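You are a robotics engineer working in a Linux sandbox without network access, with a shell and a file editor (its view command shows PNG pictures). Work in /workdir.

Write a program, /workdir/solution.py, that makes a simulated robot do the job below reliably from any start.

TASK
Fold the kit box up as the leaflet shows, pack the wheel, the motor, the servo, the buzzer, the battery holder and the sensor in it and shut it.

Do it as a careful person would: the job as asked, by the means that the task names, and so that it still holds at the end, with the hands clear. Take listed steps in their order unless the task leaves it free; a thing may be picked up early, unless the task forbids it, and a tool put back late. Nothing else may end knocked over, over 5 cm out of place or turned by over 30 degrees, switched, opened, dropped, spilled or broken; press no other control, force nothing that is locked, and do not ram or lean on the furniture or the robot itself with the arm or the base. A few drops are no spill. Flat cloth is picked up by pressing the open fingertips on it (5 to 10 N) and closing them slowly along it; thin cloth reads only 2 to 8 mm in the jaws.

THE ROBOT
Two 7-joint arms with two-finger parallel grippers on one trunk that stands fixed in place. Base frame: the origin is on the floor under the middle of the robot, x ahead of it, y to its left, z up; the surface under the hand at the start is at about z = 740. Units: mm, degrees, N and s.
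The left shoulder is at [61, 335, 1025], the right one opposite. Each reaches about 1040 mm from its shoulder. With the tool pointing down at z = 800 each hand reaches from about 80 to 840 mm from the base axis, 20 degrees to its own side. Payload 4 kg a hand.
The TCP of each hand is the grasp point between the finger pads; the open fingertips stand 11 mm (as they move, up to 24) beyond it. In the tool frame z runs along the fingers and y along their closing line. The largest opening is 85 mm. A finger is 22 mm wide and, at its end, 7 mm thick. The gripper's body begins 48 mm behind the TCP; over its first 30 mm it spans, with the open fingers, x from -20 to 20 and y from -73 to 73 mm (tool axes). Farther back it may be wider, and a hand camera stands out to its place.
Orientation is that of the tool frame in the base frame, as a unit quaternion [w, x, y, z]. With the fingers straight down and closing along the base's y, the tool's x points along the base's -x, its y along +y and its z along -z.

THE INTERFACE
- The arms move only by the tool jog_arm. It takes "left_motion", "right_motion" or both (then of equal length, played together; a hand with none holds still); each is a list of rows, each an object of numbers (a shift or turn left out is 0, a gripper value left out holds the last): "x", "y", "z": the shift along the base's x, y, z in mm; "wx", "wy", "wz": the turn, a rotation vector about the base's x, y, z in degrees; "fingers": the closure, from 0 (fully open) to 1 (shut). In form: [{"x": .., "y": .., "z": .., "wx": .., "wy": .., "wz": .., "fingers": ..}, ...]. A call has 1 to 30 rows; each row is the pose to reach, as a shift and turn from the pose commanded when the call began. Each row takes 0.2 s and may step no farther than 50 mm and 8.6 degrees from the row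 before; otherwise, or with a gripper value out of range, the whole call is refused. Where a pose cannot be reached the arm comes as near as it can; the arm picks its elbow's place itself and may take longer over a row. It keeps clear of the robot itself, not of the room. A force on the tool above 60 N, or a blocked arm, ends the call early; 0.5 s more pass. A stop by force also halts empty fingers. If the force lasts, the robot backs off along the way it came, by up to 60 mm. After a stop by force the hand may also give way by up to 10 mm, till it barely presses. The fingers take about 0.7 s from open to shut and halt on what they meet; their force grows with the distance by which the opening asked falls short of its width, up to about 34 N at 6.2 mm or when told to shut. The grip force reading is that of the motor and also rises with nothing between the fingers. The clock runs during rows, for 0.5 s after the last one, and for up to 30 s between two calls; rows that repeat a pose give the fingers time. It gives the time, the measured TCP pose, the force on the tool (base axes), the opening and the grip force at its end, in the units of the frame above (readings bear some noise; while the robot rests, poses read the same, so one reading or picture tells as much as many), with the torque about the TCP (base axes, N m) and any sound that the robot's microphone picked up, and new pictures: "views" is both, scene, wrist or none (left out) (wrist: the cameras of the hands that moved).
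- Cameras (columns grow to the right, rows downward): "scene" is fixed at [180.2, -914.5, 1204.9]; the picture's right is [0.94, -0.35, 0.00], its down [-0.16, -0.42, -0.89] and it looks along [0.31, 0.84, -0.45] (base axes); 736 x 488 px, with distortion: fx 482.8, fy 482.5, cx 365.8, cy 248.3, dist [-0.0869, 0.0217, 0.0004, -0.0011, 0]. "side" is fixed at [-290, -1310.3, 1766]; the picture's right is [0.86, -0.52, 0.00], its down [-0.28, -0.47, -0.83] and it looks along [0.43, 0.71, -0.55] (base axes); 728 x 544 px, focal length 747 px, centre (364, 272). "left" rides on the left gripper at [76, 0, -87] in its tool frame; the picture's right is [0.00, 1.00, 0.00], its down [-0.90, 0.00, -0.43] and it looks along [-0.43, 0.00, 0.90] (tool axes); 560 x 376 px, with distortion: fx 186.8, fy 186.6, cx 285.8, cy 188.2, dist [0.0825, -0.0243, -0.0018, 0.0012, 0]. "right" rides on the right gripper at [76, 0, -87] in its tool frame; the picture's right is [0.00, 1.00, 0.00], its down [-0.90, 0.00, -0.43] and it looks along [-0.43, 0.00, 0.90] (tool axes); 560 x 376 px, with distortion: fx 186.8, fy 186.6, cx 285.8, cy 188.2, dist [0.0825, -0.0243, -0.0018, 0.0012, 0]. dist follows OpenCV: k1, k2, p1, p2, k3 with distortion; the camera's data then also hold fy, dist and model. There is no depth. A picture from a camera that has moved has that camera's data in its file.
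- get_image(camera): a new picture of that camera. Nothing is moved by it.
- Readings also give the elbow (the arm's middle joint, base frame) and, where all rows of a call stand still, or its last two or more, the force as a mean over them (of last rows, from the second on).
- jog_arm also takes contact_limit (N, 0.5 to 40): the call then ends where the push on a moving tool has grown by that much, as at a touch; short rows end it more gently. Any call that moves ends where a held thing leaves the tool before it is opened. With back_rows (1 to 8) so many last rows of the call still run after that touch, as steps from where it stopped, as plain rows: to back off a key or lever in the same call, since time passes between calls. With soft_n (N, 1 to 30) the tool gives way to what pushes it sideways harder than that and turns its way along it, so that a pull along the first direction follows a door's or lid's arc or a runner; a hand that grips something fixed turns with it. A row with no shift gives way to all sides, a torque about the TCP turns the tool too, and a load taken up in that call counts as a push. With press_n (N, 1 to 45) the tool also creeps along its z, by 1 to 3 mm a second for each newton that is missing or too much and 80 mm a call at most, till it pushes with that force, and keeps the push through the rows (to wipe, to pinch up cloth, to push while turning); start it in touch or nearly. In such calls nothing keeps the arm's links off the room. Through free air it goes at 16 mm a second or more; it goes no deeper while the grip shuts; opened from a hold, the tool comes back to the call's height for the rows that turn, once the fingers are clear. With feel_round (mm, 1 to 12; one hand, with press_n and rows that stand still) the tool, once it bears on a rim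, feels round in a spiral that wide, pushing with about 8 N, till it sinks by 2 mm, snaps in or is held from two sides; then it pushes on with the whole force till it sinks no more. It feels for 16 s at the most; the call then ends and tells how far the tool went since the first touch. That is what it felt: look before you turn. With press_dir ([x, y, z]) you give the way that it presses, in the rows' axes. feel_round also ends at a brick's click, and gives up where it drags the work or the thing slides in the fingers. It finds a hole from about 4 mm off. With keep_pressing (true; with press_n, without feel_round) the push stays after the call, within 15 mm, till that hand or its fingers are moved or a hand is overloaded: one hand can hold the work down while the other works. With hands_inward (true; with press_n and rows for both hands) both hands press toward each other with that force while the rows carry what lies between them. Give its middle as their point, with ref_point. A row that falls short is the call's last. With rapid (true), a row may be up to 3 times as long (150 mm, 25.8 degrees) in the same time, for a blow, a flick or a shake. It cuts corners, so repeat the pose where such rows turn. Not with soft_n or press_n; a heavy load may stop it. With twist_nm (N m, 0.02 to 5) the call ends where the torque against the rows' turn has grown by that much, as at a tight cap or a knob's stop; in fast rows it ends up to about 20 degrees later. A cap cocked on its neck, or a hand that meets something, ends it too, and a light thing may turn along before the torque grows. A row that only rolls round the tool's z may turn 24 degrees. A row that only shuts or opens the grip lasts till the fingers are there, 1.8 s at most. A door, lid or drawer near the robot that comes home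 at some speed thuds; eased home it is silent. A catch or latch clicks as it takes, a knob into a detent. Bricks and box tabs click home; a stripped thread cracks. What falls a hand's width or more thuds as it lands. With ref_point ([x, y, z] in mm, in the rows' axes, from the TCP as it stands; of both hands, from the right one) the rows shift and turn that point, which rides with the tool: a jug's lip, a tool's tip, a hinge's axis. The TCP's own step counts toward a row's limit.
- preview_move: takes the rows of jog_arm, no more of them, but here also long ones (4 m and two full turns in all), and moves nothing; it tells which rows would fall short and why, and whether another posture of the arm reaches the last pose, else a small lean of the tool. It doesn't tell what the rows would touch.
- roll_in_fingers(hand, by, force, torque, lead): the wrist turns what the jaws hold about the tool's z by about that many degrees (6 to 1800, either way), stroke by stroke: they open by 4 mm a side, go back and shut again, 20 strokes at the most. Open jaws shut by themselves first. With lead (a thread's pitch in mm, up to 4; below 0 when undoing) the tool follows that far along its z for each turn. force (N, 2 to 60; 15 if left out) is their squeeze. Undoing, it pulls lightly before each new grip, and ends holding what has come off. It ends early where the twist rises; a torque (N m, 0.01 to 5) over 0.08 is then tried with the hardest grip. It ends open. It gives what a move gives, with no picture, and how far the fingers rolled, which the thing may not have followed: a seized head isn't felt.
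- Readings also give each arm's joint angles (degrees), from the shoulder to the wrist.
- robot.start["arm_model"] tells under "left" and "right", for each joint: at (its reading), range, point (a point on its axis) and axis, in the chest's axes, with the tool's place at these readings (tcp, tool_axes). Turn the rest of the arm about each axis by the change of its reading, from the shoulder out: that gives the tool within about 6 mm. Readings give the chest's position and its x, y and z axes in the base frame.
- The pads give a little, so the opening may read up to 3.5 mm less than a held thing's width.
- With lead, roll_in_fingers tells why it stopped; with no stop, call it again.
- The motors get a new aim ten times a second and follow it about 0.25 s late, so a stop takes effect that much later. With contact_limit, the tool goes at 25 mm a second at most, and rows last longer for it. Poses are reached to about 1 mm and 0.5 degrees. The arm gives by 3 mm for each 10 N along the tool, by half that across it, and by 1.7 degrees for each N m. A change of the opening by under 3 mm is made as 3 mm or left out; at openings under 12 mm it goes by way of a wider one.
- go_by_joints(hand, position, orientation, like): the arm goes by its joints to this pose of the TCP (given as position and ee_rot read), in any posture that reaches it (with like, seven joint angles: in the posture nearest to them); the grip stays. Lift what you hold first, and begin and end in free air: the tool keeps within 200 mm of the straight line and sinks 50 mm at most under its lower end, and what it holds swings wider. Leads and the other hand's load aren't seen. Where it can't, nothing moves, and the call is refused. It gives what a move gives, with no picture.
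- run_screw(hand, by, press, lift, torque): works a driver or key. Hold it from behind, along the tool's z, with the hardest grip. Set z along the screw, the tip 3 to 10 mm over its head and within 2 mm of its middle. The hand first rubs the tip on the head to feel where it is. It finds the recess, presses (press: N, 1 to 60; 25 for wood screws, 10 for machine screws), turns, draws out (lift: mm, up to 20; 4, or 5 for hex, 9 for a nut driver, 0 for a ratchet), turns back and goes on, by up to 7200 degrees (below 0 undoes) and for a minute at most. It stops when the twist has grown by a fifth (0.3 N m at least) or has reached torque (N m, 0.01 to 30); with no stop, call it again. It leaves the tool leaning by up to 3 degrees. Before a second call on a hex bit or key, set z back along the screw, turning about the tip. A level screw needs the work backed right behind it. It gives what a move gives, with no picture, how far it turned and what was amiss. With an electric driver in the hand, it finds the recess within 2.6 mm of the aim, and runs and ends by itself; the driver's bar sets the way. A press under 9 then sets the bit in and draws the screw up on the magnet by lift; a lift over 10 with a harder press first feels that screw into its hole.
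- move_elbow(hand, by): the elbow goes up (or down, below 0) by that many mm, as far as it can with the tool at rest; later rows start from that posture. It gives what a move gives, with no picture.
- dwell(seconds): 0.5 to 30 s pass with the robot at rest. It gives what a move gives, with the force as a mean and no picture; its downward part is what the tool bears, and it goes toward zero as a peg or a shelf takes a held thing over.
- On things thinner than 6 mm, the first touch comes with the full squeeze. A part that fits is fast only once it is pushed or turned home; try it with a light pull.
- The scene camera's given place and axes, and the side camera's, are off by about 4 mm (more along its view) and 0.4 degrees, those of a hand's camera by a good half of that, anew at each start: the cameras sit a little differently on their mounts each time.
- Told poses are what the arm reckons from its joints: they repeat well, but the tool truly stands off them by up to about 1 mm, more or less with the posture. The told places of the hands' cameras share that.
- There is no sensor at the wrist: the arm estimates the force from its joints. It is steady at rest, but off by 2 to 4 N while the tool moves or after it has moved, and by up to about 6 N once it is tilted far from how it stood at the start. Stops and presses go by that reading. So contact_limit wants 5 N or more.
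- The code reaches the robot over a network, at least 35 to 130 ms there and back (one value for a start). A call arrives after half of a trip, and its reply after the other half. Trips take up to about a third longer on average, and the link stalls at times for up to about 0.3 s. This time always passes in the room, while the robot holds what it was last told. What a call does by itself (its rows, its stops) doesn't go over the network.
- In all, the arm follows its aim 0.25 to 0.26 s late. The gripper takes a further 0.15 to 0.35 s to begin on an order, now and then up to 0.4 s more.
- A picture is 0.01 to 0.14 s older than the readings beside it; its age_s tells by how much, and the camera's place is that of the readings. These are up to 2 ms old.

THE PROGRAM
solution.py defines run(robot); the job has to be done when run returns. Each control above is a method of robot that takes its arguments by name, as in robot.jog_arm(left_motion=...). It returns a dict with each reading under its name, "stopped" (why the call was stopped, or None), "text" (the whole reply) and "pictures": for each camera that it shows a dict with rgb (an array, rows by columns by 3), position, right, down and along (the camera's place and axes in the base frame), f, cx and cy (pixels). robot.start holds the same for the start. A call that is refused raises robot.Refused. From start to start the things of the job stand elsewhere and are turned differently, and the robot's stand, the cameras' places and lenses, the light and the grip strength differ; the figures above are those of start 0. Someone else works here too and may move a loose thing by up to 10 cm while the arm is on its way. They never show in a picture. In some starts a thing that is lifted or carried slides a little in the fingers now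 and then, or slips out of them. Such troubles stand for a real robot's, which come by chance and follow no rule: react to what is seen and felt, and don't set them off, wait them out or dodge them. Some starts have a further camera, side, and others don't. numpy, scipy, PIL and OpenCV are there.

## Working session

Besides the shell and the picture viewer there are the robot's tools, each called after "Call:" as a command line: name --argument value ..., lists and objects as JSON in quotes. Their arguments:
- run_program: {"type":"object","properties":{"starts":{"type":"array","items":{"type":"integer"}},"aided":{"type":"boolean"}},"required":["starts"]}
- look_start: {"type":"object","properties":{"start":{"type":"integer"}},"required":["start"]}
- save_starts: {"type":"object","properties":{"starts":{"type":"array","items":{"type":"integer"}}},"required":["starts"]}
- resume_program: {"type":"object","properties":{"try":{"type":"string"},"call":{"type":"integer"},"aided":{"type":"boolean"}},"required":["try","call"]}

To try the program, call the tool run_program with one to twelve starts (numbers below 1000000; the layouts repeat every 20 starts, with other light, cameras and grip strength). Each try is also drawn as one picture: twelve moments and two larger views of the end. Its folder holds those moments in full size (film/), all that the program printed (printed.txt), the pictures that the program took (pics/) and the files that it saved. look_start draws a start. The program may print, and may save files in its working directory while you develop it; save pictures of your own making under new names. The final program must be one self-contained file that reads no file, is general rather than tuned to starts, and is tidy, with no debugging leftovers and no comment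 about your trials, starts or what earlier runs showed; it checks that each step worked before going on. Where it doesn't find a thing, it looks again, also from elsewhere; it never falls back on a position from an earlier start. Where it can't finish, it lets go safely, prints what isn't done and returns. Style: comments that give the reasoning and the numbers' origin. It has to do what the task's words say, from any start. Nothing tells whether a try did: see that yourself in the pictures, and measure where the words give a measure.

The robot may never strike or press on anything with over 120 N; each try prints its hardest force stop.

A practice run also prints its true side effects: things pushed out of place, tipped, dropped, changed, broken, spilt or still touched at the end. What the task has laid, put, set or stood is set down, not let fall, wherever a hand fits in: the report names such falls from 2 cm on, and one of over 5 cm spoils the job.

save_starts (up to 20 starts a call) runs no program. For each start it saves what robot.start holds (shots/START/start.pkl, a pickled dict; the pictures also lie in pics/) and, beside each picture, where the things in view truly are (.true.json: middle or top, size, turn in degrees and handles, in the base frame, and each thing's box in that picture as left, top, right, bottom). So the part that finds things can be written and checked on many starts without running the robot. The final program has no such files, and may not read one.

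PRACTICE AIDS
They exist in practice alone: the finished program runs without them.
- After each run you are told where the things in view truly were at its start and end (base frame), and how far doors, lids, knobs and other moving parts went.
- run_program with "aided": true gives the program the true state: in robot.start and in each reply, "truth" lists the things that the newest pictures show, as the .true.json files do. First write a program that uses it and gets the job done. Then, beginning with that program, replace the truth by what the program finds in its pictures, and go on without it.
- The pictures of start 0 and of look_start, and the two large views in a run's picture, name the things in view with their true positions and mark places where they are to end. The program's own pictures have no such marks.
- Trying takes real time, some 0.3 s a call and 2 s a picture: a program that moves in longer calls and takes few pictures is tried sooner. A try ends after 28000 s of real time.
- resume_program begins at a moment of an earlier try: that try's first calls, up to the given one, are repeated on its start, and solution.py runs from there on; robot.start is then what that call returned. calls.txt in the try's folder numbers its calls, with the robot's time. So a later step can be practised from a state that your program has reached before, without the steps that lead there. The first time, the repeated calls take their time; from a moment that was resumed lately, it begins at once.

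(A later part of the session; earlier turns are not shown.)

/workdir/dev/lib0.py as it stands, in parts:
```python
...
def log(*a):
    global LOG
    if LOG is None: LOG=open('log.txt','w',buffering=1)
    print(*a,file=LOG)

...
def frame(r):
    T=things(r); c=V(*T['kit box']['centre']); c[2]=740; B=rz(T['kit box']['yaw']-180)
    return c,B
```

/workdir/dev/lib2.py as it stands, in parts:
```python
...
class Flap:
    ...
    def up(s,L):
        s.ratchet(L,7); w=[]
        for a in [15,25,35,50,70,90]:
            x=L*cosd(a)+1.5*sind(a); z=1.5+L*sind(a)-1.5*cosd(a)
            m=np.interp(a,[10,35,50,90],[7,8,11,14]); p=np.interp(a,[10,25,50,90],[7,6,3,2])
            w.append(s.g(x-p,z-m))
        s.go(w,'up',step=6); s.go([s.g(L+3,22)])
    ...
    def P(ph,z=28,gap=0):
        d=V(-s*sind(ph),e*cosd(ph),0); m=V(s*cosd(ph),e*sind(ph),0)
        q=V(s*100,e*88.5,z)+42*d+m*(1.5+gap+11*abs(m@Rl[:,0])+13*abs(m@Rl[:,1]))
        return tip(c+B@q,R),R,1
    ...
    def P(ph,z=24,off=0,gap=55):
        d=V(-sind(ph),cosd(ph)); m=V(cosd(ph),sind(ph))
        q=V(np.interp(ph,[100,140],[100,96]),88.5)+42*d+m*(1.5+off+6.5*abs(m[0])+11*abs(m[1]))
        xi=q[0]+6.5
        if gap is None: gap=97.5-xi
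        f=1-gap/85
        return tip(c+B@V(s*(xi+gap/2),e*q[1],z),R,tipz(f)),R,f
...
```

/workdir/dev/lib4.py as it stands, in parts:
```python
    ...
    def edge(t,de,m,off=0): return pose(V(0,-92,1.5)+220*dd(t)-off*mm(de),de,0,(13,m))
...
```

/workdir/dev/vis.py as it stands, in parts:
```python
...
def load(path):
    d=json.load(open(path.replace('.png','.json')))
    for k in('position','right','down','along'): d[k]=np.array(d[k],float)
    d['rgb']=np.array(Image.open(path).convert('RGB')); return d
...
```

View /workdir/v/o.png

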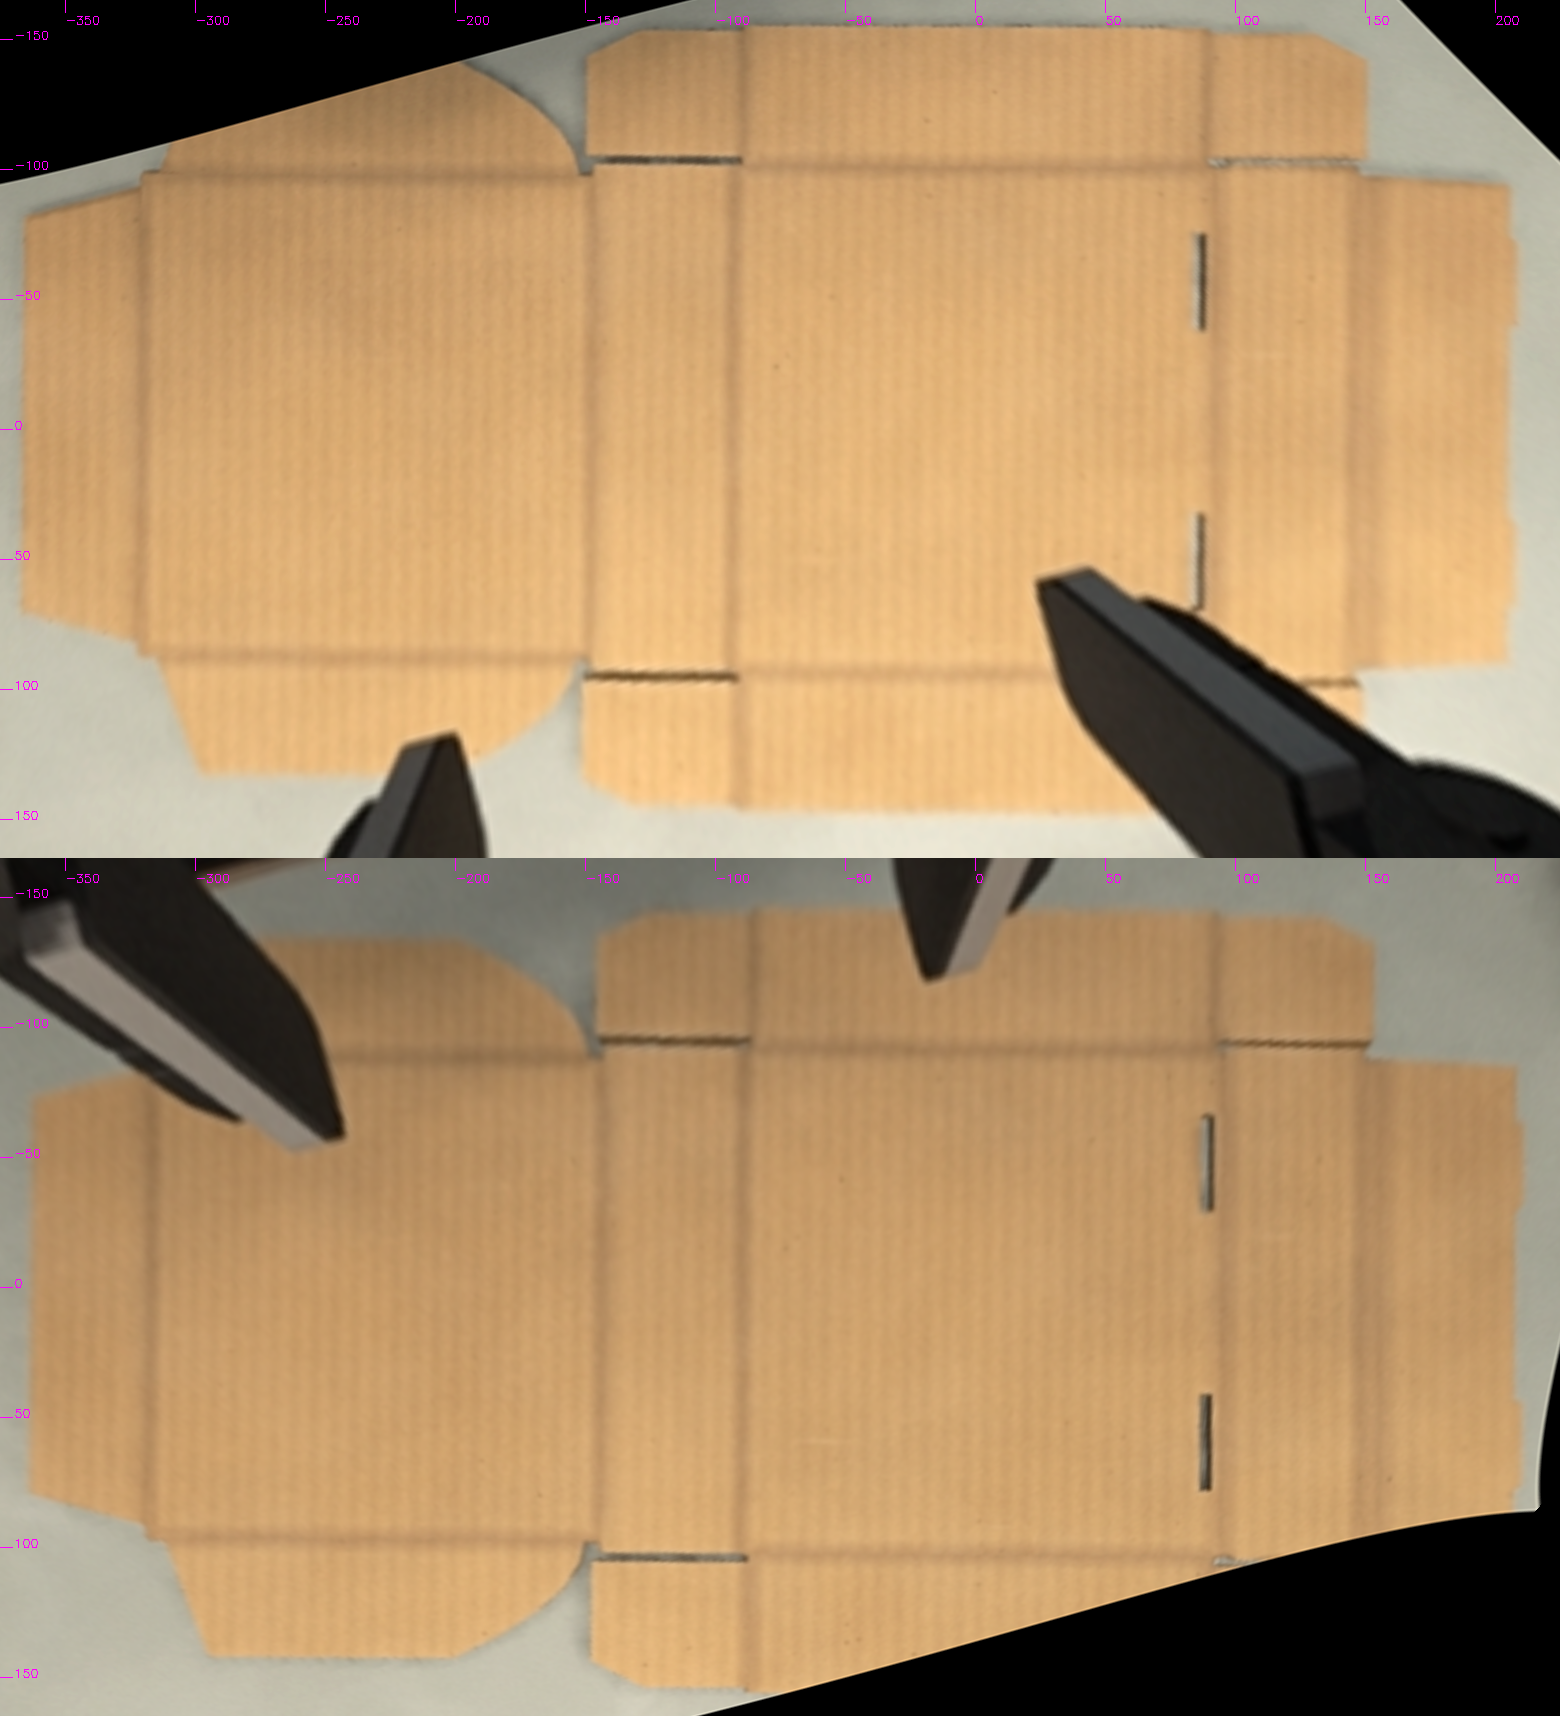

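```bash
cd /workdir; mkdir -p src; cat > dev/tr.py <<'E'
import json,glob,numpy as np,pickle,sys
sys.path.insert(0,'dev')
from lib0 import rz,V
acc={}
for s in range(20):
    T={}
    for f in glob.glob(f'shots/{s}/pics/*.true.json')+glob.glob(f'shots/{s}/*.true.json'):
        d=json.load(open(f)); d=d if isinstance(d,list) else d.get('things',d)
        for t in d: T[t['name']]=t
    st=pickle.load(open(f'shots/{s}/start.pkl','rb'))
    k=T['kit box']; print(s,k['centre'],k['size'],k.get('foot_top_z'),st['chest position'],list(st['pictures']), [ (n[:3],[int(x) for x in T[n]['centre'][:2]],int(T[n]['yaw'])) for n in('wheel','motor','servo','buzzer','battery holder','sensor') if n in T])
print(T.keys())
E
python3 dev/tr.py | cut -c1-330
```

```text
0 [449.0, -160.0, 741.0] [193.0, 183.0, 3.0] [740.0, 743.0] [0.1, 0.1, 1024.6] ['scene', 'right', 'left', 'side'] [('whe', [654, 232], -114), ('mot', [569, 266], -22), ('ser', [537, 194], -27), ('buz', [620, 155], -29), ('bat', [481, 305], -26), ('sen', [449, 231], -21)]
1 [423.0, -122.0, 741.0] [193.0, 183.0, 3.0] [740.0, 743.0] [-0.1, 0.1, 1024.9] ['scene', 'right', 'left', 'side'] [('whe', [346, 313], 53), ('mot', [420, 260], 145), ('ser', [468, 323], 140), ('buz', [396, 381], 138), ('bat', [498, 202], 141), ('sen', [545, 266], 146)]
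2 [467.0, -45.0, 741.0] [193.0, 183.0, 3.0] [740.0, 743.0] [-0.0, -0.0, 1024.7] ['scene', 'right', 'left', 'side'] [('whe', [394, 265], 97), ('mot', [484, 279], -171), ('ser', [475, 357], -176), ('buz', [383, 349], -178), ('bat', [580, 291], -175), ('sen', [570, 370], -170)]
3 [512.0, -100.0, 741.0] [193.0, 183.0, 3.0] [740.0, 743.0] [0.1, -0.0, 1024.8] ['scene', 'right', 'left', 'side'] [('whe', [406, 249], 89), ('mot', [497, 249], -179), ('ser', [499, 328], 176), ('buz', [407, 333], 174), ('bat', [594, 248], 177), ('sen', [595, 328], -178)]
4 [517.0, -138.0, 741.0] [193.0, 183.0, 3.0] [740.0, 743.0] [0.1, -0.0, 1024.8] ['scene', 'right', 'left', 'side'] [('whe', [622, 239], -112), ('mot', [536, 271], -20), ('ser', [507, 198], -25), ('buz', [591, 161], -27), ('bat', [446, 307], -24), ('sen', [417, 232], -19)]
5 [447.0, -119.0, 741.0] [193.0, 183.0, 3.0] [740.0, 743.0] [-0.1, 0.0, 1024.7] ['scene', 'right', 'left', 'side'] [('whe', [591, 248], -94), ('mot', [500, 252], -2), ('ser', [494, 173], -7), ('buz', [585, 164], -9), ('bat', [403, 259], -6), ('sen', [398, 179], -1)]
6 [454.0, -112.0, 741.0] [193.0, 183.0, 3.0] [740.0, 743.0] [-0.0, 0.2, 1024.6] ['scene', 'right', 'left', 'side'] [('whe', [541, 137], 157), ('mot', [575, 222], -111), ('ser', [503, 254], -116), ('buz', [464, 171], -118), ('bat', [614, 311], -115), ('sen', [540, 342], -110)]
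7 [488.0, -133.0, 741.0] [193.0, 183.0, 3.0] [740.0, 743.0] [-0.1, -0.1, 1024.7] ['scene', 'right', 'left', 'side'] [('whe', [500, 175], 168), ('mot', [517, 265], -100), ('ser', [439, 282], -105), ('buz', [417, 193], -107), ('bat', [537, 360], -104), ('sen', [458, 376], -99)]
8 [527.0, -113.0, 741.0] [193.0, 183.0, 3.0] [740.0, 743.0] [0.1, -0.2, 1024.9] ['scene', 'right', 'left', 'side'] [('whe', [414, 268], 69), ('mot', [500, 237], 161), ('ser', [528, 311], 156), ('buz', [443, 346], 154), ('bat', [590, 204], 157), ('sen', [618, 278], 162)]
9 [462.0, -133.0, 741.0] [193.0, 183.0, 3.0] [740.0, 743.0] [-0.1, 0.1, 1024.7] ['scene', 'right', 'left', 'side'] [('whe', [343, 239], 80), ('mot', [433, 225], 172), ('ser', [448, 303], 167), ('buz', [358, 322], 165), ('bat', [528, 207], 168), ('sen', [543, 286], 173)]
10 [521.0, -98.0, 741.0] [193.0, 183.0, 3.0] [740.0, 743.0] [-0.0, -0.1, 1024.7] ['scene', 'right', 'left', 'side'] [('whe', [602, 301], -77), ('mot', [513, 278], 15), ('ser', [531, 201], 10), ('buz', [621, 219], 8), ('bat', [419, 256], 11), ('sen', [438, 178], 16)]
11 [477.0, -133.0, 741.0] [193.0, 183.0, 3.0] [740.0, 743.0] [-0.0, 0.0, 1024.8] ['scene', 'right', 'left', 'side'] [('whe', [500, 188], 130), ('mot', [570, 248], -138), ('ser', [519, 309], -143), ('buz', [447, 253], -145), ('bat', [644, 310], -142), ('sen', [593, 371], -137)]
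12 [398.0, -117.0, 741.0] [193.0, 183.0, 3.0] [740.0, 743.0] [0.2, 0.0, 1024.7] ['scene', 'right', 'left', 'side'] [('whe', [494, 358], -69), ('mot', [409, 323], 23), ('ser', [438, 249], 18), ('buz', [525, 280], 16), ('bat', [320, 287], 19), ('sen', [349, 213], 24)]
13 [454.0, -43.0, 741.0] [193.0, 183.0, 3.0] [740.0, 743.0] [0.0, -0.0, 1024.9] ['scene', 'right', 'left', 'side'] [('whe', [488, 440], -23), ('mot', [454, 355], 69), ('ser', [527, 324], 64), ('buz', [566, 408], 62), ('bat', [417, 267], 65), ('sen', [490, 235], 70)]
14 [441.0, -39.0, 741.0] [193.0, 183.0, 3.0] [740.0, 743.0] [-0.0, -0.2, 1024.8] ['scene', 'right', 'left', 'side'] [('whe', [552, 321], -144), ('mot', [497, 394], -52), ('ser', [433, 348], -57), ('buz', [484, 272], -59), ('bat', [440, 472], -56), ('sen', [376, 425], -51)]
15 [412.0, -80.0, 741.0] [193.0, 183.0, 3.0] [740.0, 743.0] [0.0, 0.0, 1024.7] ['scene', 'right', 'left', 'side'] [('whe', [518, 267], -90), ('mot', [427, 265], 2), ('ser', [427, 186], -3), ('buz', [518, 183], -5), ('bat', [330, 264], -2), ('sen', [330, 184], 3)]
16 [382.0, -95.0, 741.0] [193.0, 183.0, 3.0] [740.0, 743.0] [0.1, 0.1, 1024.7] ['scene', 'right', 'left', 'side'] [('whe', [469, 286], -84), ('mot', [378, 275], 8), ('ser', [386, 196], 3), ('buz', [478, 203], 1), ('bat', [282, 265], 4), ('sen', [291, 185], 9)]
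17 [458.0, -98.0, 741.0] [193.0, 183.0, 3.0] [740.0, 743.0] [-0.2, -0.2, 1024.7] ['scene', 'right', 'left', 'side'] [('whe', [369, 191], 88), ('mot', [460, 190], 180), ('ser', [464, 269], 175), ('buz', [372, 275], 173), ('bat', [557, 186], 176), ('sen', [560, 266], -179)]
18 [376.0, -79.0, 741.0] [193.0, 183.0, 3.0] [740.0, 743.0] [0.1, 0.1, 1024.8] ['scene', 'right', 'left', 'side'] [('whe', [543, 255], -131), ('mot', [473, 314], -39), ('ser', [421, 254], -44), ('buz', [488, 192], -46), ('bat', [401, 377], -43), ('sen', [348, 317], -38)]
19 [419.0, -126.0, 741.0] [193.0, 183.0, 3.0] [740.0, 743.0] [0.1, -0.0, 1024.8] ['scene', 'right', 'left', 'side'] [('whe', [415, 381], -16), ('mot', [393, 292], 76), ('ser', [469, 270], 71), ('buz', [496, 358], 69), ('bat', [367, 199], 72), ('sen', [444, 177], 77)]
dict_keys(['kit box', 'wheel', 'kit box inside', 'motor', 'servo', 'buzzer', 'battery holder', 'sensor', 'goods board', 'kit box front wall', 'kit box wall top', 'kit box inner wall', 'kit box right front ear', 'kit box right side', 'kit box left front ear', 'kit box left side'])
```

```bash
cd /workdir; cat > src/a_base.py <<'E'
"""Folds the kit box as its leaflet shows, packs the six parts and shuts the lid.

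Units are mm, degrees, N and s.  Most poses are given in the box frame: its origin is on the
table under the middle of the box's floor, Y points to the front wall (the one that rolls over),
X to the far side and Z up.
"""
import cv2
import numpy as np
from scipy import ndimage
from scipy.spatial.transform import Rotation

HANDS = ("left", "right")
TABLE = 740.0  # the table's height, from the task
EX, EY, EZ = np.eye(3)


class GiveUp(Exception):
    """The job can't go on safely."""


# ---------------------------------------------------------------------------- geometry

def vec(*values):
    return np.array(values, float)


def unit(v):
    return v / np.linalg.norm(v, axis=-1, keepdims=True)


def sin(angle):
    return np.sin(np.radians(angle))


def cos(angle):
    return np.cos(np.radians(angle))


def wrap(angle, period=360):
    return (angle + period / 2) % period - period / 2


def turn(axis, angle):
    """The matrix of a turn about a unit axis."""
    k = np.array([[0, -axis[2], axis[1]], [axis[2], 0, -axis[0]], [-axis[1], axis[0], 0]])
    return np.eye(3) + sin(angle) * k + (1 - cos(angle)) * k @ k


def from_rotvec(rotvec):
    return Rotation.from_rotvec(rotvec, degrees=True).as_matrix()


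def to_rotvec(matrix):
    return Rotation.from_matrix(matrix).as_rotvec(degrees=True)


E
cat > src/b_box.py <<'E'
# ---------------------------------------------------------------------------- the box

HALF = 1.5  # half the card's thickness; the hinges lie at this height
WALL = 53.5  # a wall's height between its hinges
LID = 173.0  # the lid's depth between its hinges


def both_halves(half):
    return half + [(-x, y) for x, y in reversed(half)]


def cutting_pattern():
    """Each panel's parent, a point on its hinge, its way out from there and its flat outline.

    The sizes are measured on rectified pictures of the flat blank.
    """
    panels = {
        "floor": (None, None, None, both_halves([(96.5, -91.5), (96.5, 91.5)])),
        "front": ("floor", (0, 91.5), EY, both_halves([(96.5, 91.5), (96.5, 145)])),
        "top": ("front", (0, 145), EY, both_halves([(94, 145), (94, 151.5)])),
        "inner": ("top", (0, 151.5), EY, both_halves([(94, 151.5), (91, 203)])),
        "back": ("floor", (0, -91.5), -EY, both_halves([(96.5, -145), (96.5, -91.5)])),
        "lid": ("back", (0, -145), -EY, both_halves([(92, -318), (92, -145)])),
        "flap": ("lid", (0, -318), -EY, both_halves([(75, -361), (86, -318)])),
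    }
    for s in (-1, 1):
        def mirrored(points, e=1):
            return [(s * x, e * y) for x, y in points]
        panels["side", s] = ("floor", (s * 96.5, 0), s * EX, mirrored(
            [(96.5, -88.5), (149, -88.5), (149, 88.5), (96.5, 88.5)]))
        for e in (-1, 1):
            panels["ear", s, e] = (("side", s), (0, e * 88.5), e * EY, mirrored(
                [(99.5, 88.5), (147.5, 88.5), (147.5, 131), (138, 148.5), (99.5, 148.5)], e))
        panels["wing", s] = ("lid", (s * 92, 0), s * EX, mirrored(
            [(92, -150), (105, -155), (117, -166), (127, -181), (136, -200), (136, -296),
             (92, -311)]))
    return panels


PANELS = cutting_pattern()
HINGES = [name for name in PANELS if name != "floor"]


class Box:
    """The box's place (x, y, z, yaw) and the angle of each hinge, 0 being flat."""

    def __init__(self, x, y, yaw):
        self.values = {"x": x, "y": y, "z": TABLE, "yaw": yaw, **dict.fromkeys(HINGES, 0.0)}

    def __getitem__(self, key):
        return self.values[key]

    def changed(self, changes):
        box = Box(0, 0, 0)
        box.values = {**self.values, **changes}
        return box

    @property
    def origin(self):
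        return vec(self["x"], self["y"], self["z"])

    @property
    def axes(self):
        return turn(EZ, self["yaw"])

    def frames(self):
        """For each panel, the turn and shift that take its flat mid-plane to the base frame."""
        frames = {"floor": (self.axes, self.origin + HALF * EZ)}
        for name in HINGES:
            parent, hinge, out, _ = PANELS[name]
            r, t = frames[parent]
            fold, hinge = turn(vec(out[1], -out[0], 0), self[name]), vec(*hinge, 0)
            frames[name] = (r @ fold, t + r @ (hinge - fold @ hinge))
        return frames


def panel_sides(name):
    """Yields the ends and the outward normal of each side of a panel's outline."""
    corners = np.array([(*p, 0) for p in PANELS[name][3]], float)
    for a, b in zip(corners, np.roll(corners, -1, 0)):
        out = unit(np.cross(b - a, EZ))
        yield a, b, out * np.sign(out @ (a - corners.mean(0)))


def panel_faces(name):
    """The panel as a convex slab: the normals and offsets of its faces."""
    faces = [(out, out @ a) for a, _, out in panel_sides(name)] + [(EZ, HALF), (-EZ, HALF)]
    return np.array([n for n, _ in faces]), np.array([d for _, d in faces])


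def edge_samples():
    """Points 7 mm apart on every panel's outline, with what is known of each."""
    rows = []
    for index, name in enumerate(PANELS):
        for a, b, out in panel_sides(name):
            length = np.linalg.norm(b - a)
            own_hinge = name != "floor" and out @ PANELS[name][2] < -0.99 and abs(
                out @ (a - vec(*PANELS[name][1], 0))) < 0.1
            count = int(length // 7) if length > 12 else 0
            for k in range(count):
                rows.append((index, a + (b - a) * (k + 0.5) / count, unit(b - a), out, own_hinge))
    return [np.array(column) for column in zip(*rows)]


FACES = {name: panel_faces(name) for name in PANELS}
EDGE_PANEL, EDGE_POINT, EDGE_ALONG, EDGE_OUT, EDGE_IS_HINGE = edge_samples()


def first_hit(frames, eye, points):
    """How far from the eye the ray towards each point first meets the box (inf if never)."""
    rays, nearest = unit(points - eye), np.full(len(points), np.inf)
    for name, (r, t) in frames.items():
        normals, offsets = FACES[name]
        slope = rays @ r @ normals.T + 1e-12
        reach = (offsets - normals @ ((eye - t) @ r)) / slope
        enter = np.where(slope < 0, reach, 0).max(1)
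        leave = np.where(slope > 0, reach, np.inf).min(1)
        nearest = np.minimum(nearest, np.where(enter < leave, enter, np.inf))
    return nearest


E
cat > src/c_see.py <<'E'
# ---------------------------------------------------------------------------- seeing the box

class View:
    """One picture, with the two measures that the box's edges are found by."""

    def __init__(self, camera, picture):
        self.camera, self.picture = camera, picture
        self.rgb = cv2.GaussianBlur(np.asarray(picture["rgb"], np.float32), (0, 0), 0.6)
        total = self.rgb.sum(2)
        # Brown card is much redder than the grey table, in shade as in light.
        self.brown = (self.rgb[..., 0] - self.rgb[..., 2]) / (total + 20)
        self.light = np.log(total + 20)

    def mounted(self, mount):
        """The camera's place and axes, corrected by a turn and a shift in its own axes."""
        axes = np.array([self.picture[k] for k in ("right", "down", "along")], float).T
        return vec(*self.picture["position"]) + axes @ mount[3:], axes @ from_rotvec(mount[:3])

    def project(self, points, mount):
        """Pixels of base-frame points; those outside the lens model's range lie far off."""
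        eye, axes = self.mounted(mount)
        pic, p = self.picture, (points - eye) @ axes
        depth = np.maximum(p[..., 2], 1)
        x, y = p[..., 0] / depth, p[..., 1] / depth
        r2 = x * x + y * y
        k1, k2, p1, p2, k3 = pic.get("dist", np.zeros(5))
        scale = 1 + k1 * r2 + k2 * r2 ** 2 + k3 * r2 ** 3
        u = pic["f"] * (x * scale + 2 * p1 * x * y + p2 * (r2 + 2 * x * x)) + pic["cx"]
        v = pic.get("fy", pic["f"]) * (y * scale + p1 * (r2 + 2 * y * y) + 2 * p2 * x * y)
        return np.where((r2 < 3.3)[..., None], np.stack([u, v + pic["cy"]], -1), -1e4)

    def holds(self, pixels, border=3):
        rows, columns = self.light.shape
        return ((pixels > border) & (pixels < vec(columns, rows) - 1 - border)).all(-1)


def sample(image, pixels):
    pixels = pixels.astype(np.float32)
    return cv2.remap(image, pixels[..., 0], pixels[..., 1], cv2.INTER_LINEAR,
                     borderMode=cv2.BORDER_REPLICATE)


OUTLINE, CREASE, OVERLAP = range(3)  # card against the room, a flat crease, card against card


class Edges:
    """Those edge samples of a box in a supposed state that one view ought to show."""

    def __init__(self, box, view, mount, panels=None):
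        frames, (eye, _) = box.frames(), view.mounted(mount)
        names = list(PANELS)
        keep = np.isin(EDGE_PANEL, [names.index(name) for name in panels or names])
        self.view, self.panel, self.local = view, EDGE_PANEL[keep], EDGE_POINT[keep]
        r = np.array([r for r, _ in frames.values()])[self.panel]
        along, out = (np.einsum("nij,nj->ni", r, d[keep]) for d in (EDGE_ALONG, EDGE_OUT))
        ray = self.place(frames) - eye
        aside = unit(np.cross(along, ray))
        aside *= np.sign((aside * out).sum(1))[:, None]
        flat = np.array([abs(box.values.get(name, 0)) < 12 for name in names])[self.panel]
        crease = EDGE_IS_HINGE[keep] & flat & ((ray * r[:, :, 2]).sum(1) < 0)
        # Of a cut edge's two arrises, the one farther out in the picture bounds the card.
        face = np.where(crease, 1, np.sign((aside * r[:, :, 2]).sum(1)))
        self.local = self.local + np.outer(face, HALF * EZ)
        points = self.place(frames)
        distance = np.linalg.norm(points - eye, axis=1)
        pixel = distance[:, None] / view.picture["f"]
        seen = first_hit(frames, eye, points - 0.5 * aside) > distance - 8
        behind = np.minimum(*(first_hit(frames, eye, points + k * pixel * aside) for k in (1, 5)))
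        self.kind = np.where(crease, CREASE, np.where(np.isinf(behind), OUTLINE, OVERLAP))
        self.pixels = view.project(points, mount)
        tangent = unit(view.project(points + along, mount) - self.pixels + 1e-9)
        normal = tangent[:, ::-1] * vec(1, -1)
        outward = view.project(points + aside, mount) - self.pixels
        self.normal = normal * np.sign((normal * outward).sum(1))[:, None]
        self.select(seen & view.holds(self.pixels) & (crease | (behind > distance + 12)))

    def select(self, keep):
        for key in ("panel", "local", "kind", "pixels", "normal"):
            setattr(self, key, getattr(self, key)[keep])

    def place(self, frames):
        r, t = (np.array(part)[self.panel] for part in zip(*frames.values()))
        return np.einsum("nij,nj->ni", r, self.local) + t

    def responses(self, reach):
        """How much the picture looks like each edge, at every half pixel within reach.

        About 1 for a clear edge.  The fingers are black, so nothing counts next to black.
        """
        steps = np.arange(-2 * reach - 6, 2 * reach + 7) / 2
        line = self.pixels[:, None] + steps[:, None] * self.normal[:, None]
        tangent = (self.normal[:, ::-1] * vec(1, -1))[:, None]
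        brown, light = (np.mean([sample(image, line + k * tangent) for k in (-2, -1, 0, 1, 2)], 0)
                        for image in (self.view.brown, self.view.light))

        def at(profile, k):
            return profile[:, 6 + k:profile.shape[1] - 6 + k]
        by_kind = [(at(brown, -2) - at(brown, 2)) / 0.07,
                   (np.minimum(at(light, -6), at(light, 6))
                    - (at(light, -1) + at(light, 0) + at(light, 1)) / 3) / 0.04,
                   abs(at(light, -2) - at(light, 2)) / 0.10]
        card = at(brown, -6) > 0.10
        unhidden = np.minimum(at(light, -6), at(light, 6)) > np.log(150)
        return np.choose(self.kind[:, None], by_kind) * (card & unhidden)

    def match(self, reach):
        """Keeps the samples whose edge is found, and moves their pixels onto it."""
        if not len(self.kind):
            return
        response = self.responses(reach)
        steps = np.arange(-2 * reach, 2 * reach + 1) / 2
        best = (response * (1 - 0.4 * (steps / reach) ** 2)).argmax(1).clip(1, len(steps) - 2)
        a, b, c = (response[np.arange(len(best)), best + k] for k in (-1, 0, 1))
        peak = steps[best] + ((a - c) / np.minimum(a - 2 * b + c, -1e-6) / 4).clip(-0.5, 0.5)
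        self.pixels = self.pixels + peak[:, None] * self.normal
        self.select((b > 0.5) & (np.minimum(a, c) > 0) & (b > 0.9 * np.maximum(a, c)))


def fit_box(box, views, mounts, free, reaches=(8, 5, 3, 2, 2), calibrate=()):
    """Fits the box's edges to the views by reweighted least squares.

    `free` gives each value that may change with how far it may be off; the mounts of the cameras
    in `calibrate` are fitted too.  Returns the box, the mounts and the share of outline found.
    """
    keys = list(free)
    # By the task's figures a hand camera sits off by about 0.25 degrees and 2.5 mm.
    spread = np.concatenate([list(free.values())] + [[0.3] * 3 + [3.0] * 3] * len(calibrate))
    prior = np.concatenate([[box[key] for key in keys]] + [np.zeros(6)] * len(calibrate))
    x = np.concatenate([prior[:len(keys)]] + [mounts[camera] for camera in calibrate])

    def unpack(x):
        fitted = dict(zip(calibrate, x[len(keys):].reshape(-1, 6)))
        return box.changed(dict(zip(keys, x))), {**mounts, **fitted}

    def misses(x, edges):
        state, mount = unpack(x)
        frames = state.frames()
        return np.concatenate([((e.view.project(e.place(frames), mount[e.view.camera]) - e.pixels)
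                                * e.normal).sum(1) for e in edges])

    for reach in reaches:
        state, mount = unpack(x)
        edges = [Edges(state, view, mount[view.camera]) for view in views]
        expected = sum((e.kind != OVERLAP).sum() for e in edges)
        for e in edges:
            e.match(reach)
        kinds = np.concatenate([e.kind for e in edges])
        miss = misses(x, edges)
        slope = np.array([(misses(x + d, edges) - miss) * 100 for d in np.eye(len(x)) / 100]).T
        step = np.zeros(len(x))
        for scale in np.geomspace(reach, max(0.7, reach / 4), 6):
            # Neighbouring samples err alike, so each counts as good to 1 px (2 px on card).
            weight = np.where(kinds == OVERLAP, 0.25, 1) / (1 + ((miss + slope @ step) / scale) ** 2) ** 2
            step = -np.linalg.solve(slope.T * weight @ slope + np.diag(spread ** -2.0),
                                    slope.T @ (weight * miss) + (x - prior) / spread ** 2)
        x = x + step
    found = ((abs(miss + slope @ step) < 1.2) & (kinds != OVERLAP)).sum()
    return (*unpack(x), found / max(expected, 1))


E
cat > dev/vt.py <<'E'
import json,glob,sys,pickle,time
from PIL import Image
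exec(''.join(open(f'/workdir/src/{n}.py').read() for n in('a_base','b_box','c_see')))
def load(path):
    d=json.load(open(path.replace('.png','.json'))); d['rgb']=np.array(Image.open(path).convert('RGB'))
    return View(path.split('_')[-1][:-4],d)
def draw(box,view,mount,sc=2,match=2):
    im=cv2.resize(np.array(view.picture['rgb']),None,fx=sc,fy=sc,interpolation=cv2.INTER_CUBIC)
    e=Edges(box,view,mount)
    if len(e.kind):
        r=e.responses(1).max(1)
        for p,k,a in zip(e.pixels,e.kind,r): cv2.circle(im,tuple(((p+.5)*sc*16-8).astype(int)),22,[(0,255,0),(0,255,255),(0,0,255)][k] if a>.5 else (255,0,0),-1,cv2.LINE_AA,4)
    return im
def grid(ims,cols,out='v/m.png'):
    h=max(i.shape[0] for i in ims); w=max(i.shape[1] for i in ims); M=np.zeros((h*((len(ims)+cols-1)//cols),w*cols,3),'u1')
    for k,i in enumerate(ims): M[k//cols*h:k//cols*h+i.shape[0],k%cols*w:k%cols*w+i.shape[1]]=i
    Image.fromarray(M).save('/workdir/'+out)
M0={k:np.zeros(6) for k in('left','right','scene','side')}
np.set_printoptions(suppress=True,precision=2,linewidth=200)
E
cat > dev/t1.py <<'E'
exec(open('dev/vt.py').read())
res={}
for S in (0,1,2,6,13,16):
    T=json.load(open(f'runs/045_start{S}/T.json'))['kit box']; b=Box(T['centre'][0],T['centre'][1],wrap(T['yaw']-180))
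    R=[load(f) for f in sorted(glob.glob(f'runs/045_start{S}/pics/*_right.png'))]; L=[load(f) for f in sorted(glob.glob(f'runs/045_start{S}/pics/*_left.png'))][1:5]
    t=time.time()
    for V_,cal in((R,['right']),(L,['left']),(R+L,['left','right'])):
        b1,m,q=fit_box(b,V_,M0,dict(x=10,y=10,yaw=3,z=2),calibrate=cal)
        print(S,cal,vec(*[b1[k]-b[k] for k in('x','y','z','yaw')]),*[m[c] for c in cal],round(q,2))
    print(time.time()-t)
    for v in R+L:
        e=Edges(b1,v,m[v.camera]); e.match(3); fr=b1.frames(); P=e.place(fr)
        mis=((e.pixels-v.project(P,m[v.camera]))*e.normal).sum(1)
        for i in range(len(mis)):
            j=np.where((EDGE_PANEL==e.panel[i])&(abs(EDGE_POINT[:,:2]-e.local[i,:2]).sum(1)<.01))[0][0]
            g=((v.project(P[i]+b1.axes@EDGE_OUT[j],m[v.camera])-v.project(P[i],m[v.camera]))*e.normal[i]).sum()
            if abs(g)>.45: res.setdefault((str(list(PANELS)[e.panel[i]]),tuple(EDGE_OUT[j,:2].round(2).tolist()),int(e.kind[i])),[]).append(mis[i]/g)
    if S==0: grid([draw(b1,v,m[v.camera],1.5) for v in (R[0],R[1],R[3],L[0])],2)
for k,v in sorted(res.items()): print(k,len(v),np.percentile(v,[25,50,75]))
E
python3 dev/t1.py
```

```text
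0 ['right'] [ 0.49 -0.59 -0.48  0.47] [-0.08 -0.04  0.31  0.75  0.75 -1.1 ] 0.79
0 ['left'] [-0.18 -0.56  0.6   0.39] [-0.03 -0.1  -0.03  0.35  1.82  2.45] 0.79
0 ['left', 'right'] [ 0.23 -0.54  0.08  0.61] [-0.04 -0.   -0.24  0.18  1.49  2.88] [-0.04  0.    0.22  0.61  1.17 -1.62] 0.79
1.6490509510040283
1 ['right'] [-1.13  1.22  0.3   0.66] [-0.3   0.15 -0.05  1.32 -0.48  1.01] 0.83
1 ['left'] [-1.25 -0.55  0.03  0.18] [-0.33  0.33  0.07  0.22  1.27  0.74] 0.79
1 ['left', 'right'] [-0.66  0.71  0.55  0.37] [-0.37  0.33 -0.13  1.06  1.1   1.07] [-0.42  0.01  0.14  1.83 -0.9   0.86] 0.76
1.6504876613616943
2 ['right'] [ 1.14 -0.38  0.94 -0.43] [-0.04 -0.12 -0.    1.21  4.27  4.16] 0.82
2 ['left'] [ 0.26  0.14 -1.19 -0.23] [-0.02  0.06  0.01  0.5  -3.01 -4.29] 0.76
2 ['left', 'right'] [ 0.57 -0.08 -0.31 -0.09] [ 0.    0.11 -0.11  0.26 -2.36 -5.09] [ 0.03  0.02 -0.28  0.78  4.04  5.23] 0.8
1.6162240505218506
6 ['right'] [-1.06  0.64  0.6  -0.09] [-0.01  0.13 -0.13  0.44 -0.99  1.04] 0.8
6 ['left'] [ 0.15  0.05 -0.82 -0.13] [-0.03 -0.13 -0.1   1.32  0.31 -1.86] 0.77
6 ['left', 'right'] [-0.64  0.48 -0.03 -0.27] [-0.05 -0.15  0.06  1.43  0.07 -2.88] [-0.14  0.08  0.01  0.54 -1.92  1.67] 0.78
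1.8988730907440186
13 ['right'] [-0.44  0.44 -1.46 -0.33] [-0.08 -0.01  0.05 -2.03 -0.48 -3.85] 0.78
13 ['left'] [-0.85 -0.16  1.39 -0.29] [-0.1   0.05  0.    0.16 -1.68  2.55] 0.77
13 ['left', 'right'] [-0.58  0.25  0.01 -0.3 ] [-0.06  0.03  0.    0.6  -1.93  3.88] [-0.09 -0.01  0.03 -2.04  0.08 -5.13] 0.77
1.676151990890503
16 ['right'] [-1.33 -1.05 -0.62 -0.17] [-0.23  0.14  0.28  0.7  -2.28 -2.52] 0.82
16 ['left'] [-0.87 -0.13  0.56 -0.21] [ 0.1  -0.18 -0.07 -0.57 -0.22  1.17] 0.84
16 ['left', 'right'] [-1.1  -0.72 -0.07 -0.22] [ 0.08 -0.18 -0.06 -1.05 -0.65  1.59] [-0.3   0.17  0.36  0.47 -2.44 -2.91] 0.82
1.6587016582489014
("('ear', -1, -1)", (-1.0, 0.0), 0) 181 [-0.6  -0.25  0.06]
("('ear', -1, -1)", (-0.88, -0.48), 0) 58 [-1.68 -1.44 -1.08]
("('ear', -1, -1)", (0.0, -1.0), 0) 122 [-0.94 -0.72 -0.46]
("('ear', -1, -1)", (0.0, 1.0), 1) 261 [-0.17  0.1   0.45]
("('ear', -1, 1)", (-1.0, -0.0), 0) 247 [-0.42 -0.06  0.31]
("('ear', -1, 1)", (-0.88, 0.48), 0) 70 [-1.02 -0.76 -0.49]
("('ear', -1, 1)", (-0.0, -1.0), 1) 250 [0.26 0.71 1.06]
("('ear', -1, 1)", (-0.0, 1.0), 0) 185 [-0.15  0.16  0.48]
("('ear', 1, -1)", (-0.0, -1.0), 0) 172 [-0.88 -0.62 -0.34]
("('ear', 1, -1)", (-0.0, -1.0), 2) 2 [-1.65 -1.47 -1.29]
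("('ear', 1, -1)", (-0.0, 1.0), 1) 294 [0.02 0.58 1.11]
("('ear', 1, -1)", (0.88, -0.48), 0) 81 [-1.23 -0.89 -0.71]
("('ear', 1, -1)", (1.0, -0.0), 0) 266 [-0.3  -0.06  0.22]
("('ear', 1, 1)", (0.0, -1.0), 1) 159 [1.25 1.74 2.27]
("('ear', 1, 1)", (0.0, 1.0), 0) 151 [-0.59 -0.09  0.19]
("('ear', 1, 1)", (0.88, 0.48), 0) 28 [-0.76 -0.49 -0.22]
("('ear', 1, 1)", (1.0, 0.0), 0) 124 [-0.07  0.24  0.58]
("('side', -1)", (-1.0, -0.0), 0) 976 [0.05 0.4  0.72]
("('side', -1)", (1.0, -0.0), 1) 1282 [-0.3   0.11  0.61]
("('side', 1)", (-1.0, 0.0), 1) 1093 [-0.32  0.01  0.28]
("('side', 1)", (1.0, 0.0), 0) 834 [0.17 0.38 0.67]
("('wing', -1)", (-1.0, 0.0), 0) 252 [0.18 0.41 0.6 ]
("('wing', -1)", (-0.9, 0.43), 0) 91 [-0.07  0.25  0.54]
("('wing', -1)", (-0.83, 0.55), 0) 68 [-0.12  0.1   0.43]
("('wing', -1)", (-0.68, 0.74), 0) 59 [0.16 0.42 0.66]
("('wing', -1)", (-0.32, -0.95), 0) 83 [-2.61 -1.95 -1.41]
("('wing', -1)", (1.0, 0.0), 1) 769 [-0.22  0.11  0.49]
("('wing', 1)", (-1.0, -0.0), 1) 924 [0.1  0.48 0.77]
("('wing', 1)", (0.32, -0.95), 0) 120 [-1.78 -1.23 -0.69]
("('wing', 1)", (0.36, 0.93), 0) 11 [-0.31 -0.17  0.09]
("('wing', 1)", (0.68, 0.74), 0) 73 [0.02 0.25 0.59]
("('wing', 1)", (0.83, 0.55), 0) 94 [-0.16  0.09  0.38]
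("('wing', 1)", (0.9, 0.43), 0) 131 [0.16 0.37 0.72]
("('wing', 1)", (1.0, -0.0), 0) 443 [0.57 0.8  1.1 ]
('back', (0.0, 1.0), 1) 1381 [-0.43 -0.07  0.15]
('flap', (-0.97, -0.25), 0) 141 [0.16 0.38 0.6 ]
('flap', (0.0, -1.0), 0) 361 [0.32 0.53 0.79]
('flap', (0.0, 1.0), 1) 471 [0.72 1.19 1.66]
('flap', (0.97, -0.25), 0) 87 [0.41 0.67 0.94]
('front', (0.0, -1.0), 1) 751 [-0.89 -0.33  0.57]
('front', (0.0, 1.0), 0) 1 [2.06 2.06 2.06]
('inner', (-1.0, 0.06), 0) 300 [-0.76 -0.28  0.03]
('inner', (0.0, -1.0), 1) 432 [-0.1   0.37  1.12]
('inner', (0.0, 1.0), 0) 885 [-0.17  0.2   2.17]
('inner', (1.0, 0.06), 0) 244 [-0.44 -0.25 -0.  ]
('lid', (-1.0, 0.0), 0) 39 [0.39 0.83 1.2 ]
('lid', (0.0, -1.0), 0) 30 [-1.15 -0.68 -0.34]
('lid', (0.0, 1.0), 1) 1182 [-0.2   0.02  0.38]
('lid', (1.0, 0.0), 0) 47 [0.29 0.88 1.25]
('top', (0.0, -1.0), 1) 690 [0.52 0.91 1.33]
```

View /workdir/v/m.png

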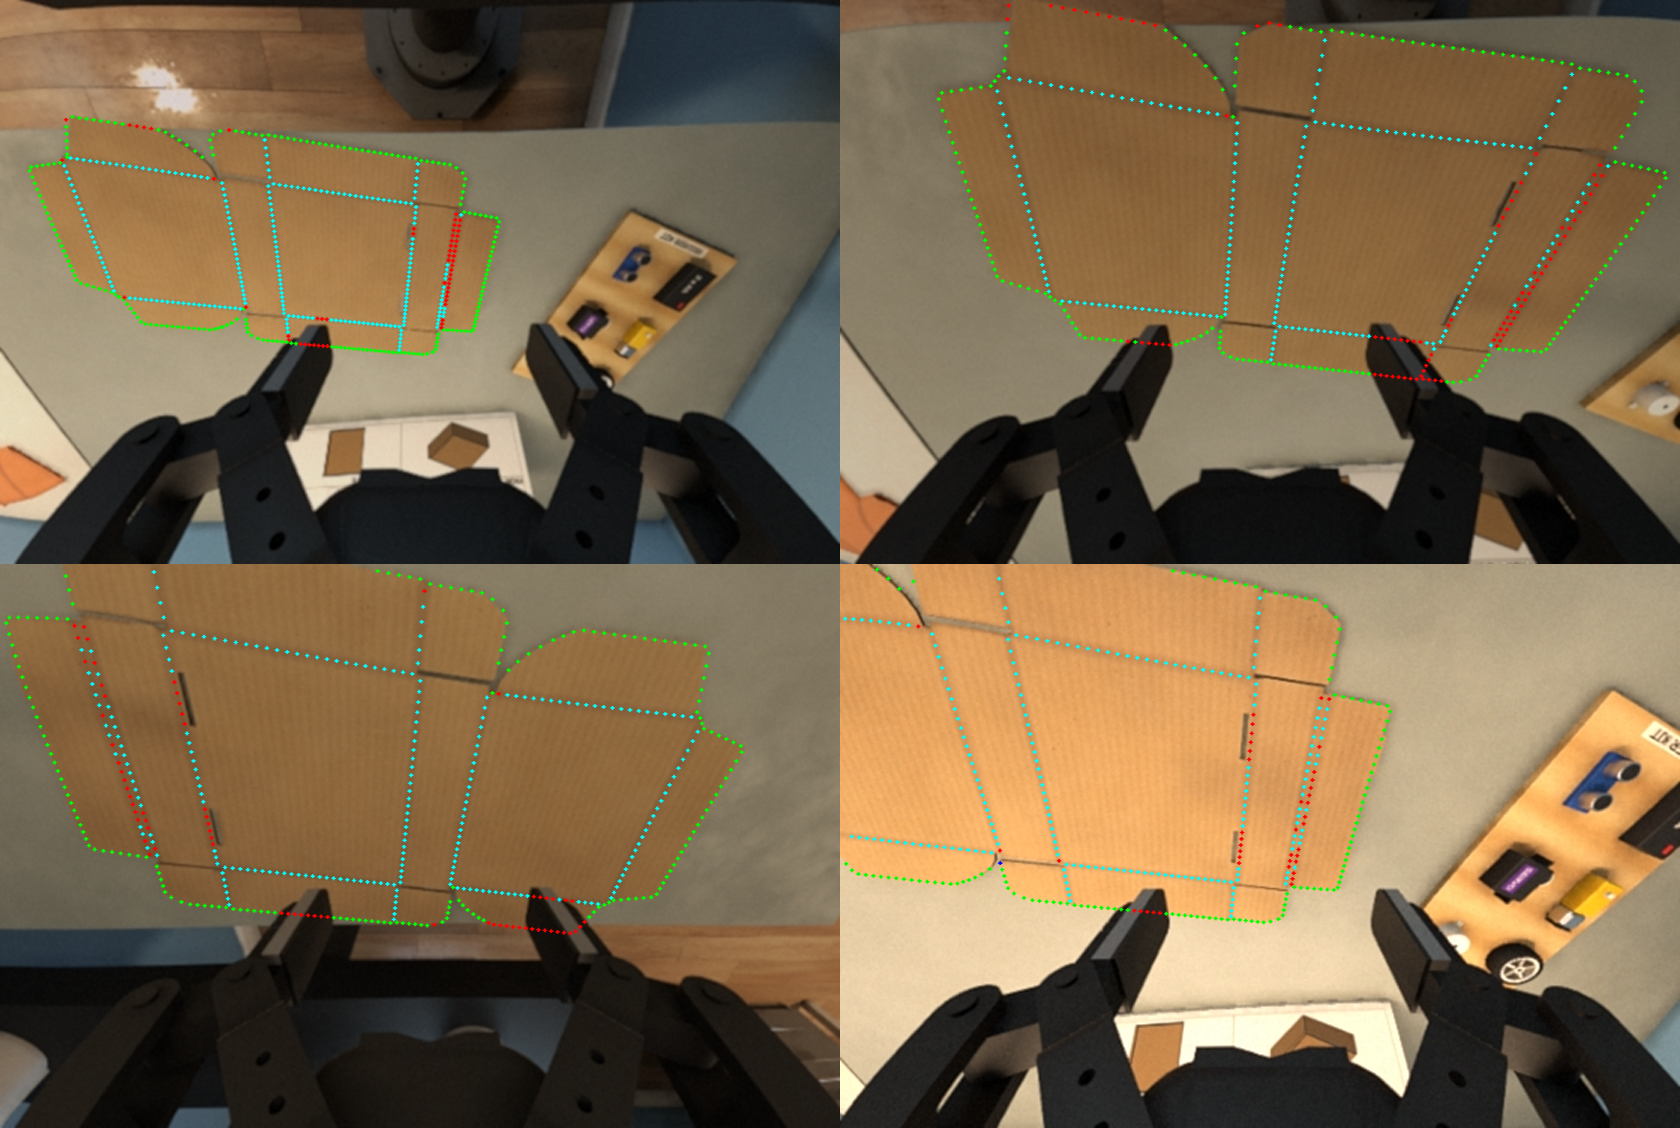

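```bash
cd /workdir; python3 - <<'E'
import re
p='src/b_box.py'; s=open(p).read()
s=s.replace("[(99.5, 88.5), (147.5, 88.5), (147.5, 131), (138, 148.5), (99.5, 148.5)]","[(99.5, 88), (147.5, 88), (147.5, 129.5), (137.5, 148), (99.5, 148)]")
s=s.replace("[(96.5, -88.5), (149, -88.5), (149, 88.5), (96.5, 88.5)]","[(96.5, -88), (149.3, -88), (149.3, 88), (96.5, 88)]").replace("(0, e * 88.5)","(0, e * 88)")
s=s.replace("(136, -200), (136, -296),\n             (92, -311)]","(136.5, -200), (136.5, -294.5),\n             (92, -309.5)]")
s=s.replace('(0, -318), -EY, both_halves([(75, -361), (86, -318)])','(0, -317), -EY, both_halves([(75.5, -361.5), (86.5, -317)])').replace("[(92, -318), (92, -145)]","[(92, -317), (92, -145)]").replace("LID = 173.0","LID = 172.0")
open(p,'w').write(s)
E
cat > dev/t2.py <<'E'
exec(open('dev/vt.py').read())
ims=[]
for s in (0,1,2,3,6,7,11,13,14,15,16,18):
    st=pickle.load(open(f'shots/{s}/start.pkl','rb')); T={}
    for f in glob.glob(f'shots/{s}/pics/*.true.json'):
        d=json.load(open(f)); d=d if isinstance(d,list) else d.get('things',d)
        for t in d: T[t['name']]=t
    v=View('scene',st['pictures']['scene'])
    a,b=np.meshgrid(np.arange(150,900,2.),np.arange(450,-700,-2.))
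    im=sample(np.array(v.picture['rgb']),v.project(np.stack([a,b,a*0+741],-1),np.zeros(6)))
    for x in range(200,900,100): cv2.line(im,((x-150)//2,0),((x-150)//2,600),(0,0,255),1); cv2.putText(im,str(x),((x-150)//2,570),0,.35,(255,0,255))
    for y in range(-600,450,200): cv2.line(im,(0,(450-y)//2),(400,(450-y)//2),(0,0,255),1); cv2.putText(im,str(y),(0,(450-y)//2),0,.35,(255,0,255))
    cv2.putText(im,str(s),(5,15),0,.6,(255,0,255),2); ims.append(im)
    print(s,T['kit box']['centre'],[(k,t['centre'],t['size'],t['yaw']) for k,t in T.items() if 'leaf' in k])
grid(ims,4)
E
python3 dev/t2.py
```

```text
0 [449.0, -160.0, 741.0] []
1 [423.0, -122.0, 741.0] []
2 [467.0, -45.0, 741.0] []
3 [512.0, -100.0, 741.0] []
6 [454.0, -112.0, 741.0] []
7 [488.0, -133.0, 741.0] []
11 [477.0, -133.0, 741.0] []
13 [454.0, -43.0, 741.0] []
14 [441.0, -39.0, 741.0] []
15 [412.0, -80.0, 741.0] []
16 [382.0, -95.0, 741.0] []
18 [376.0, -79.0, 741.0] []
```

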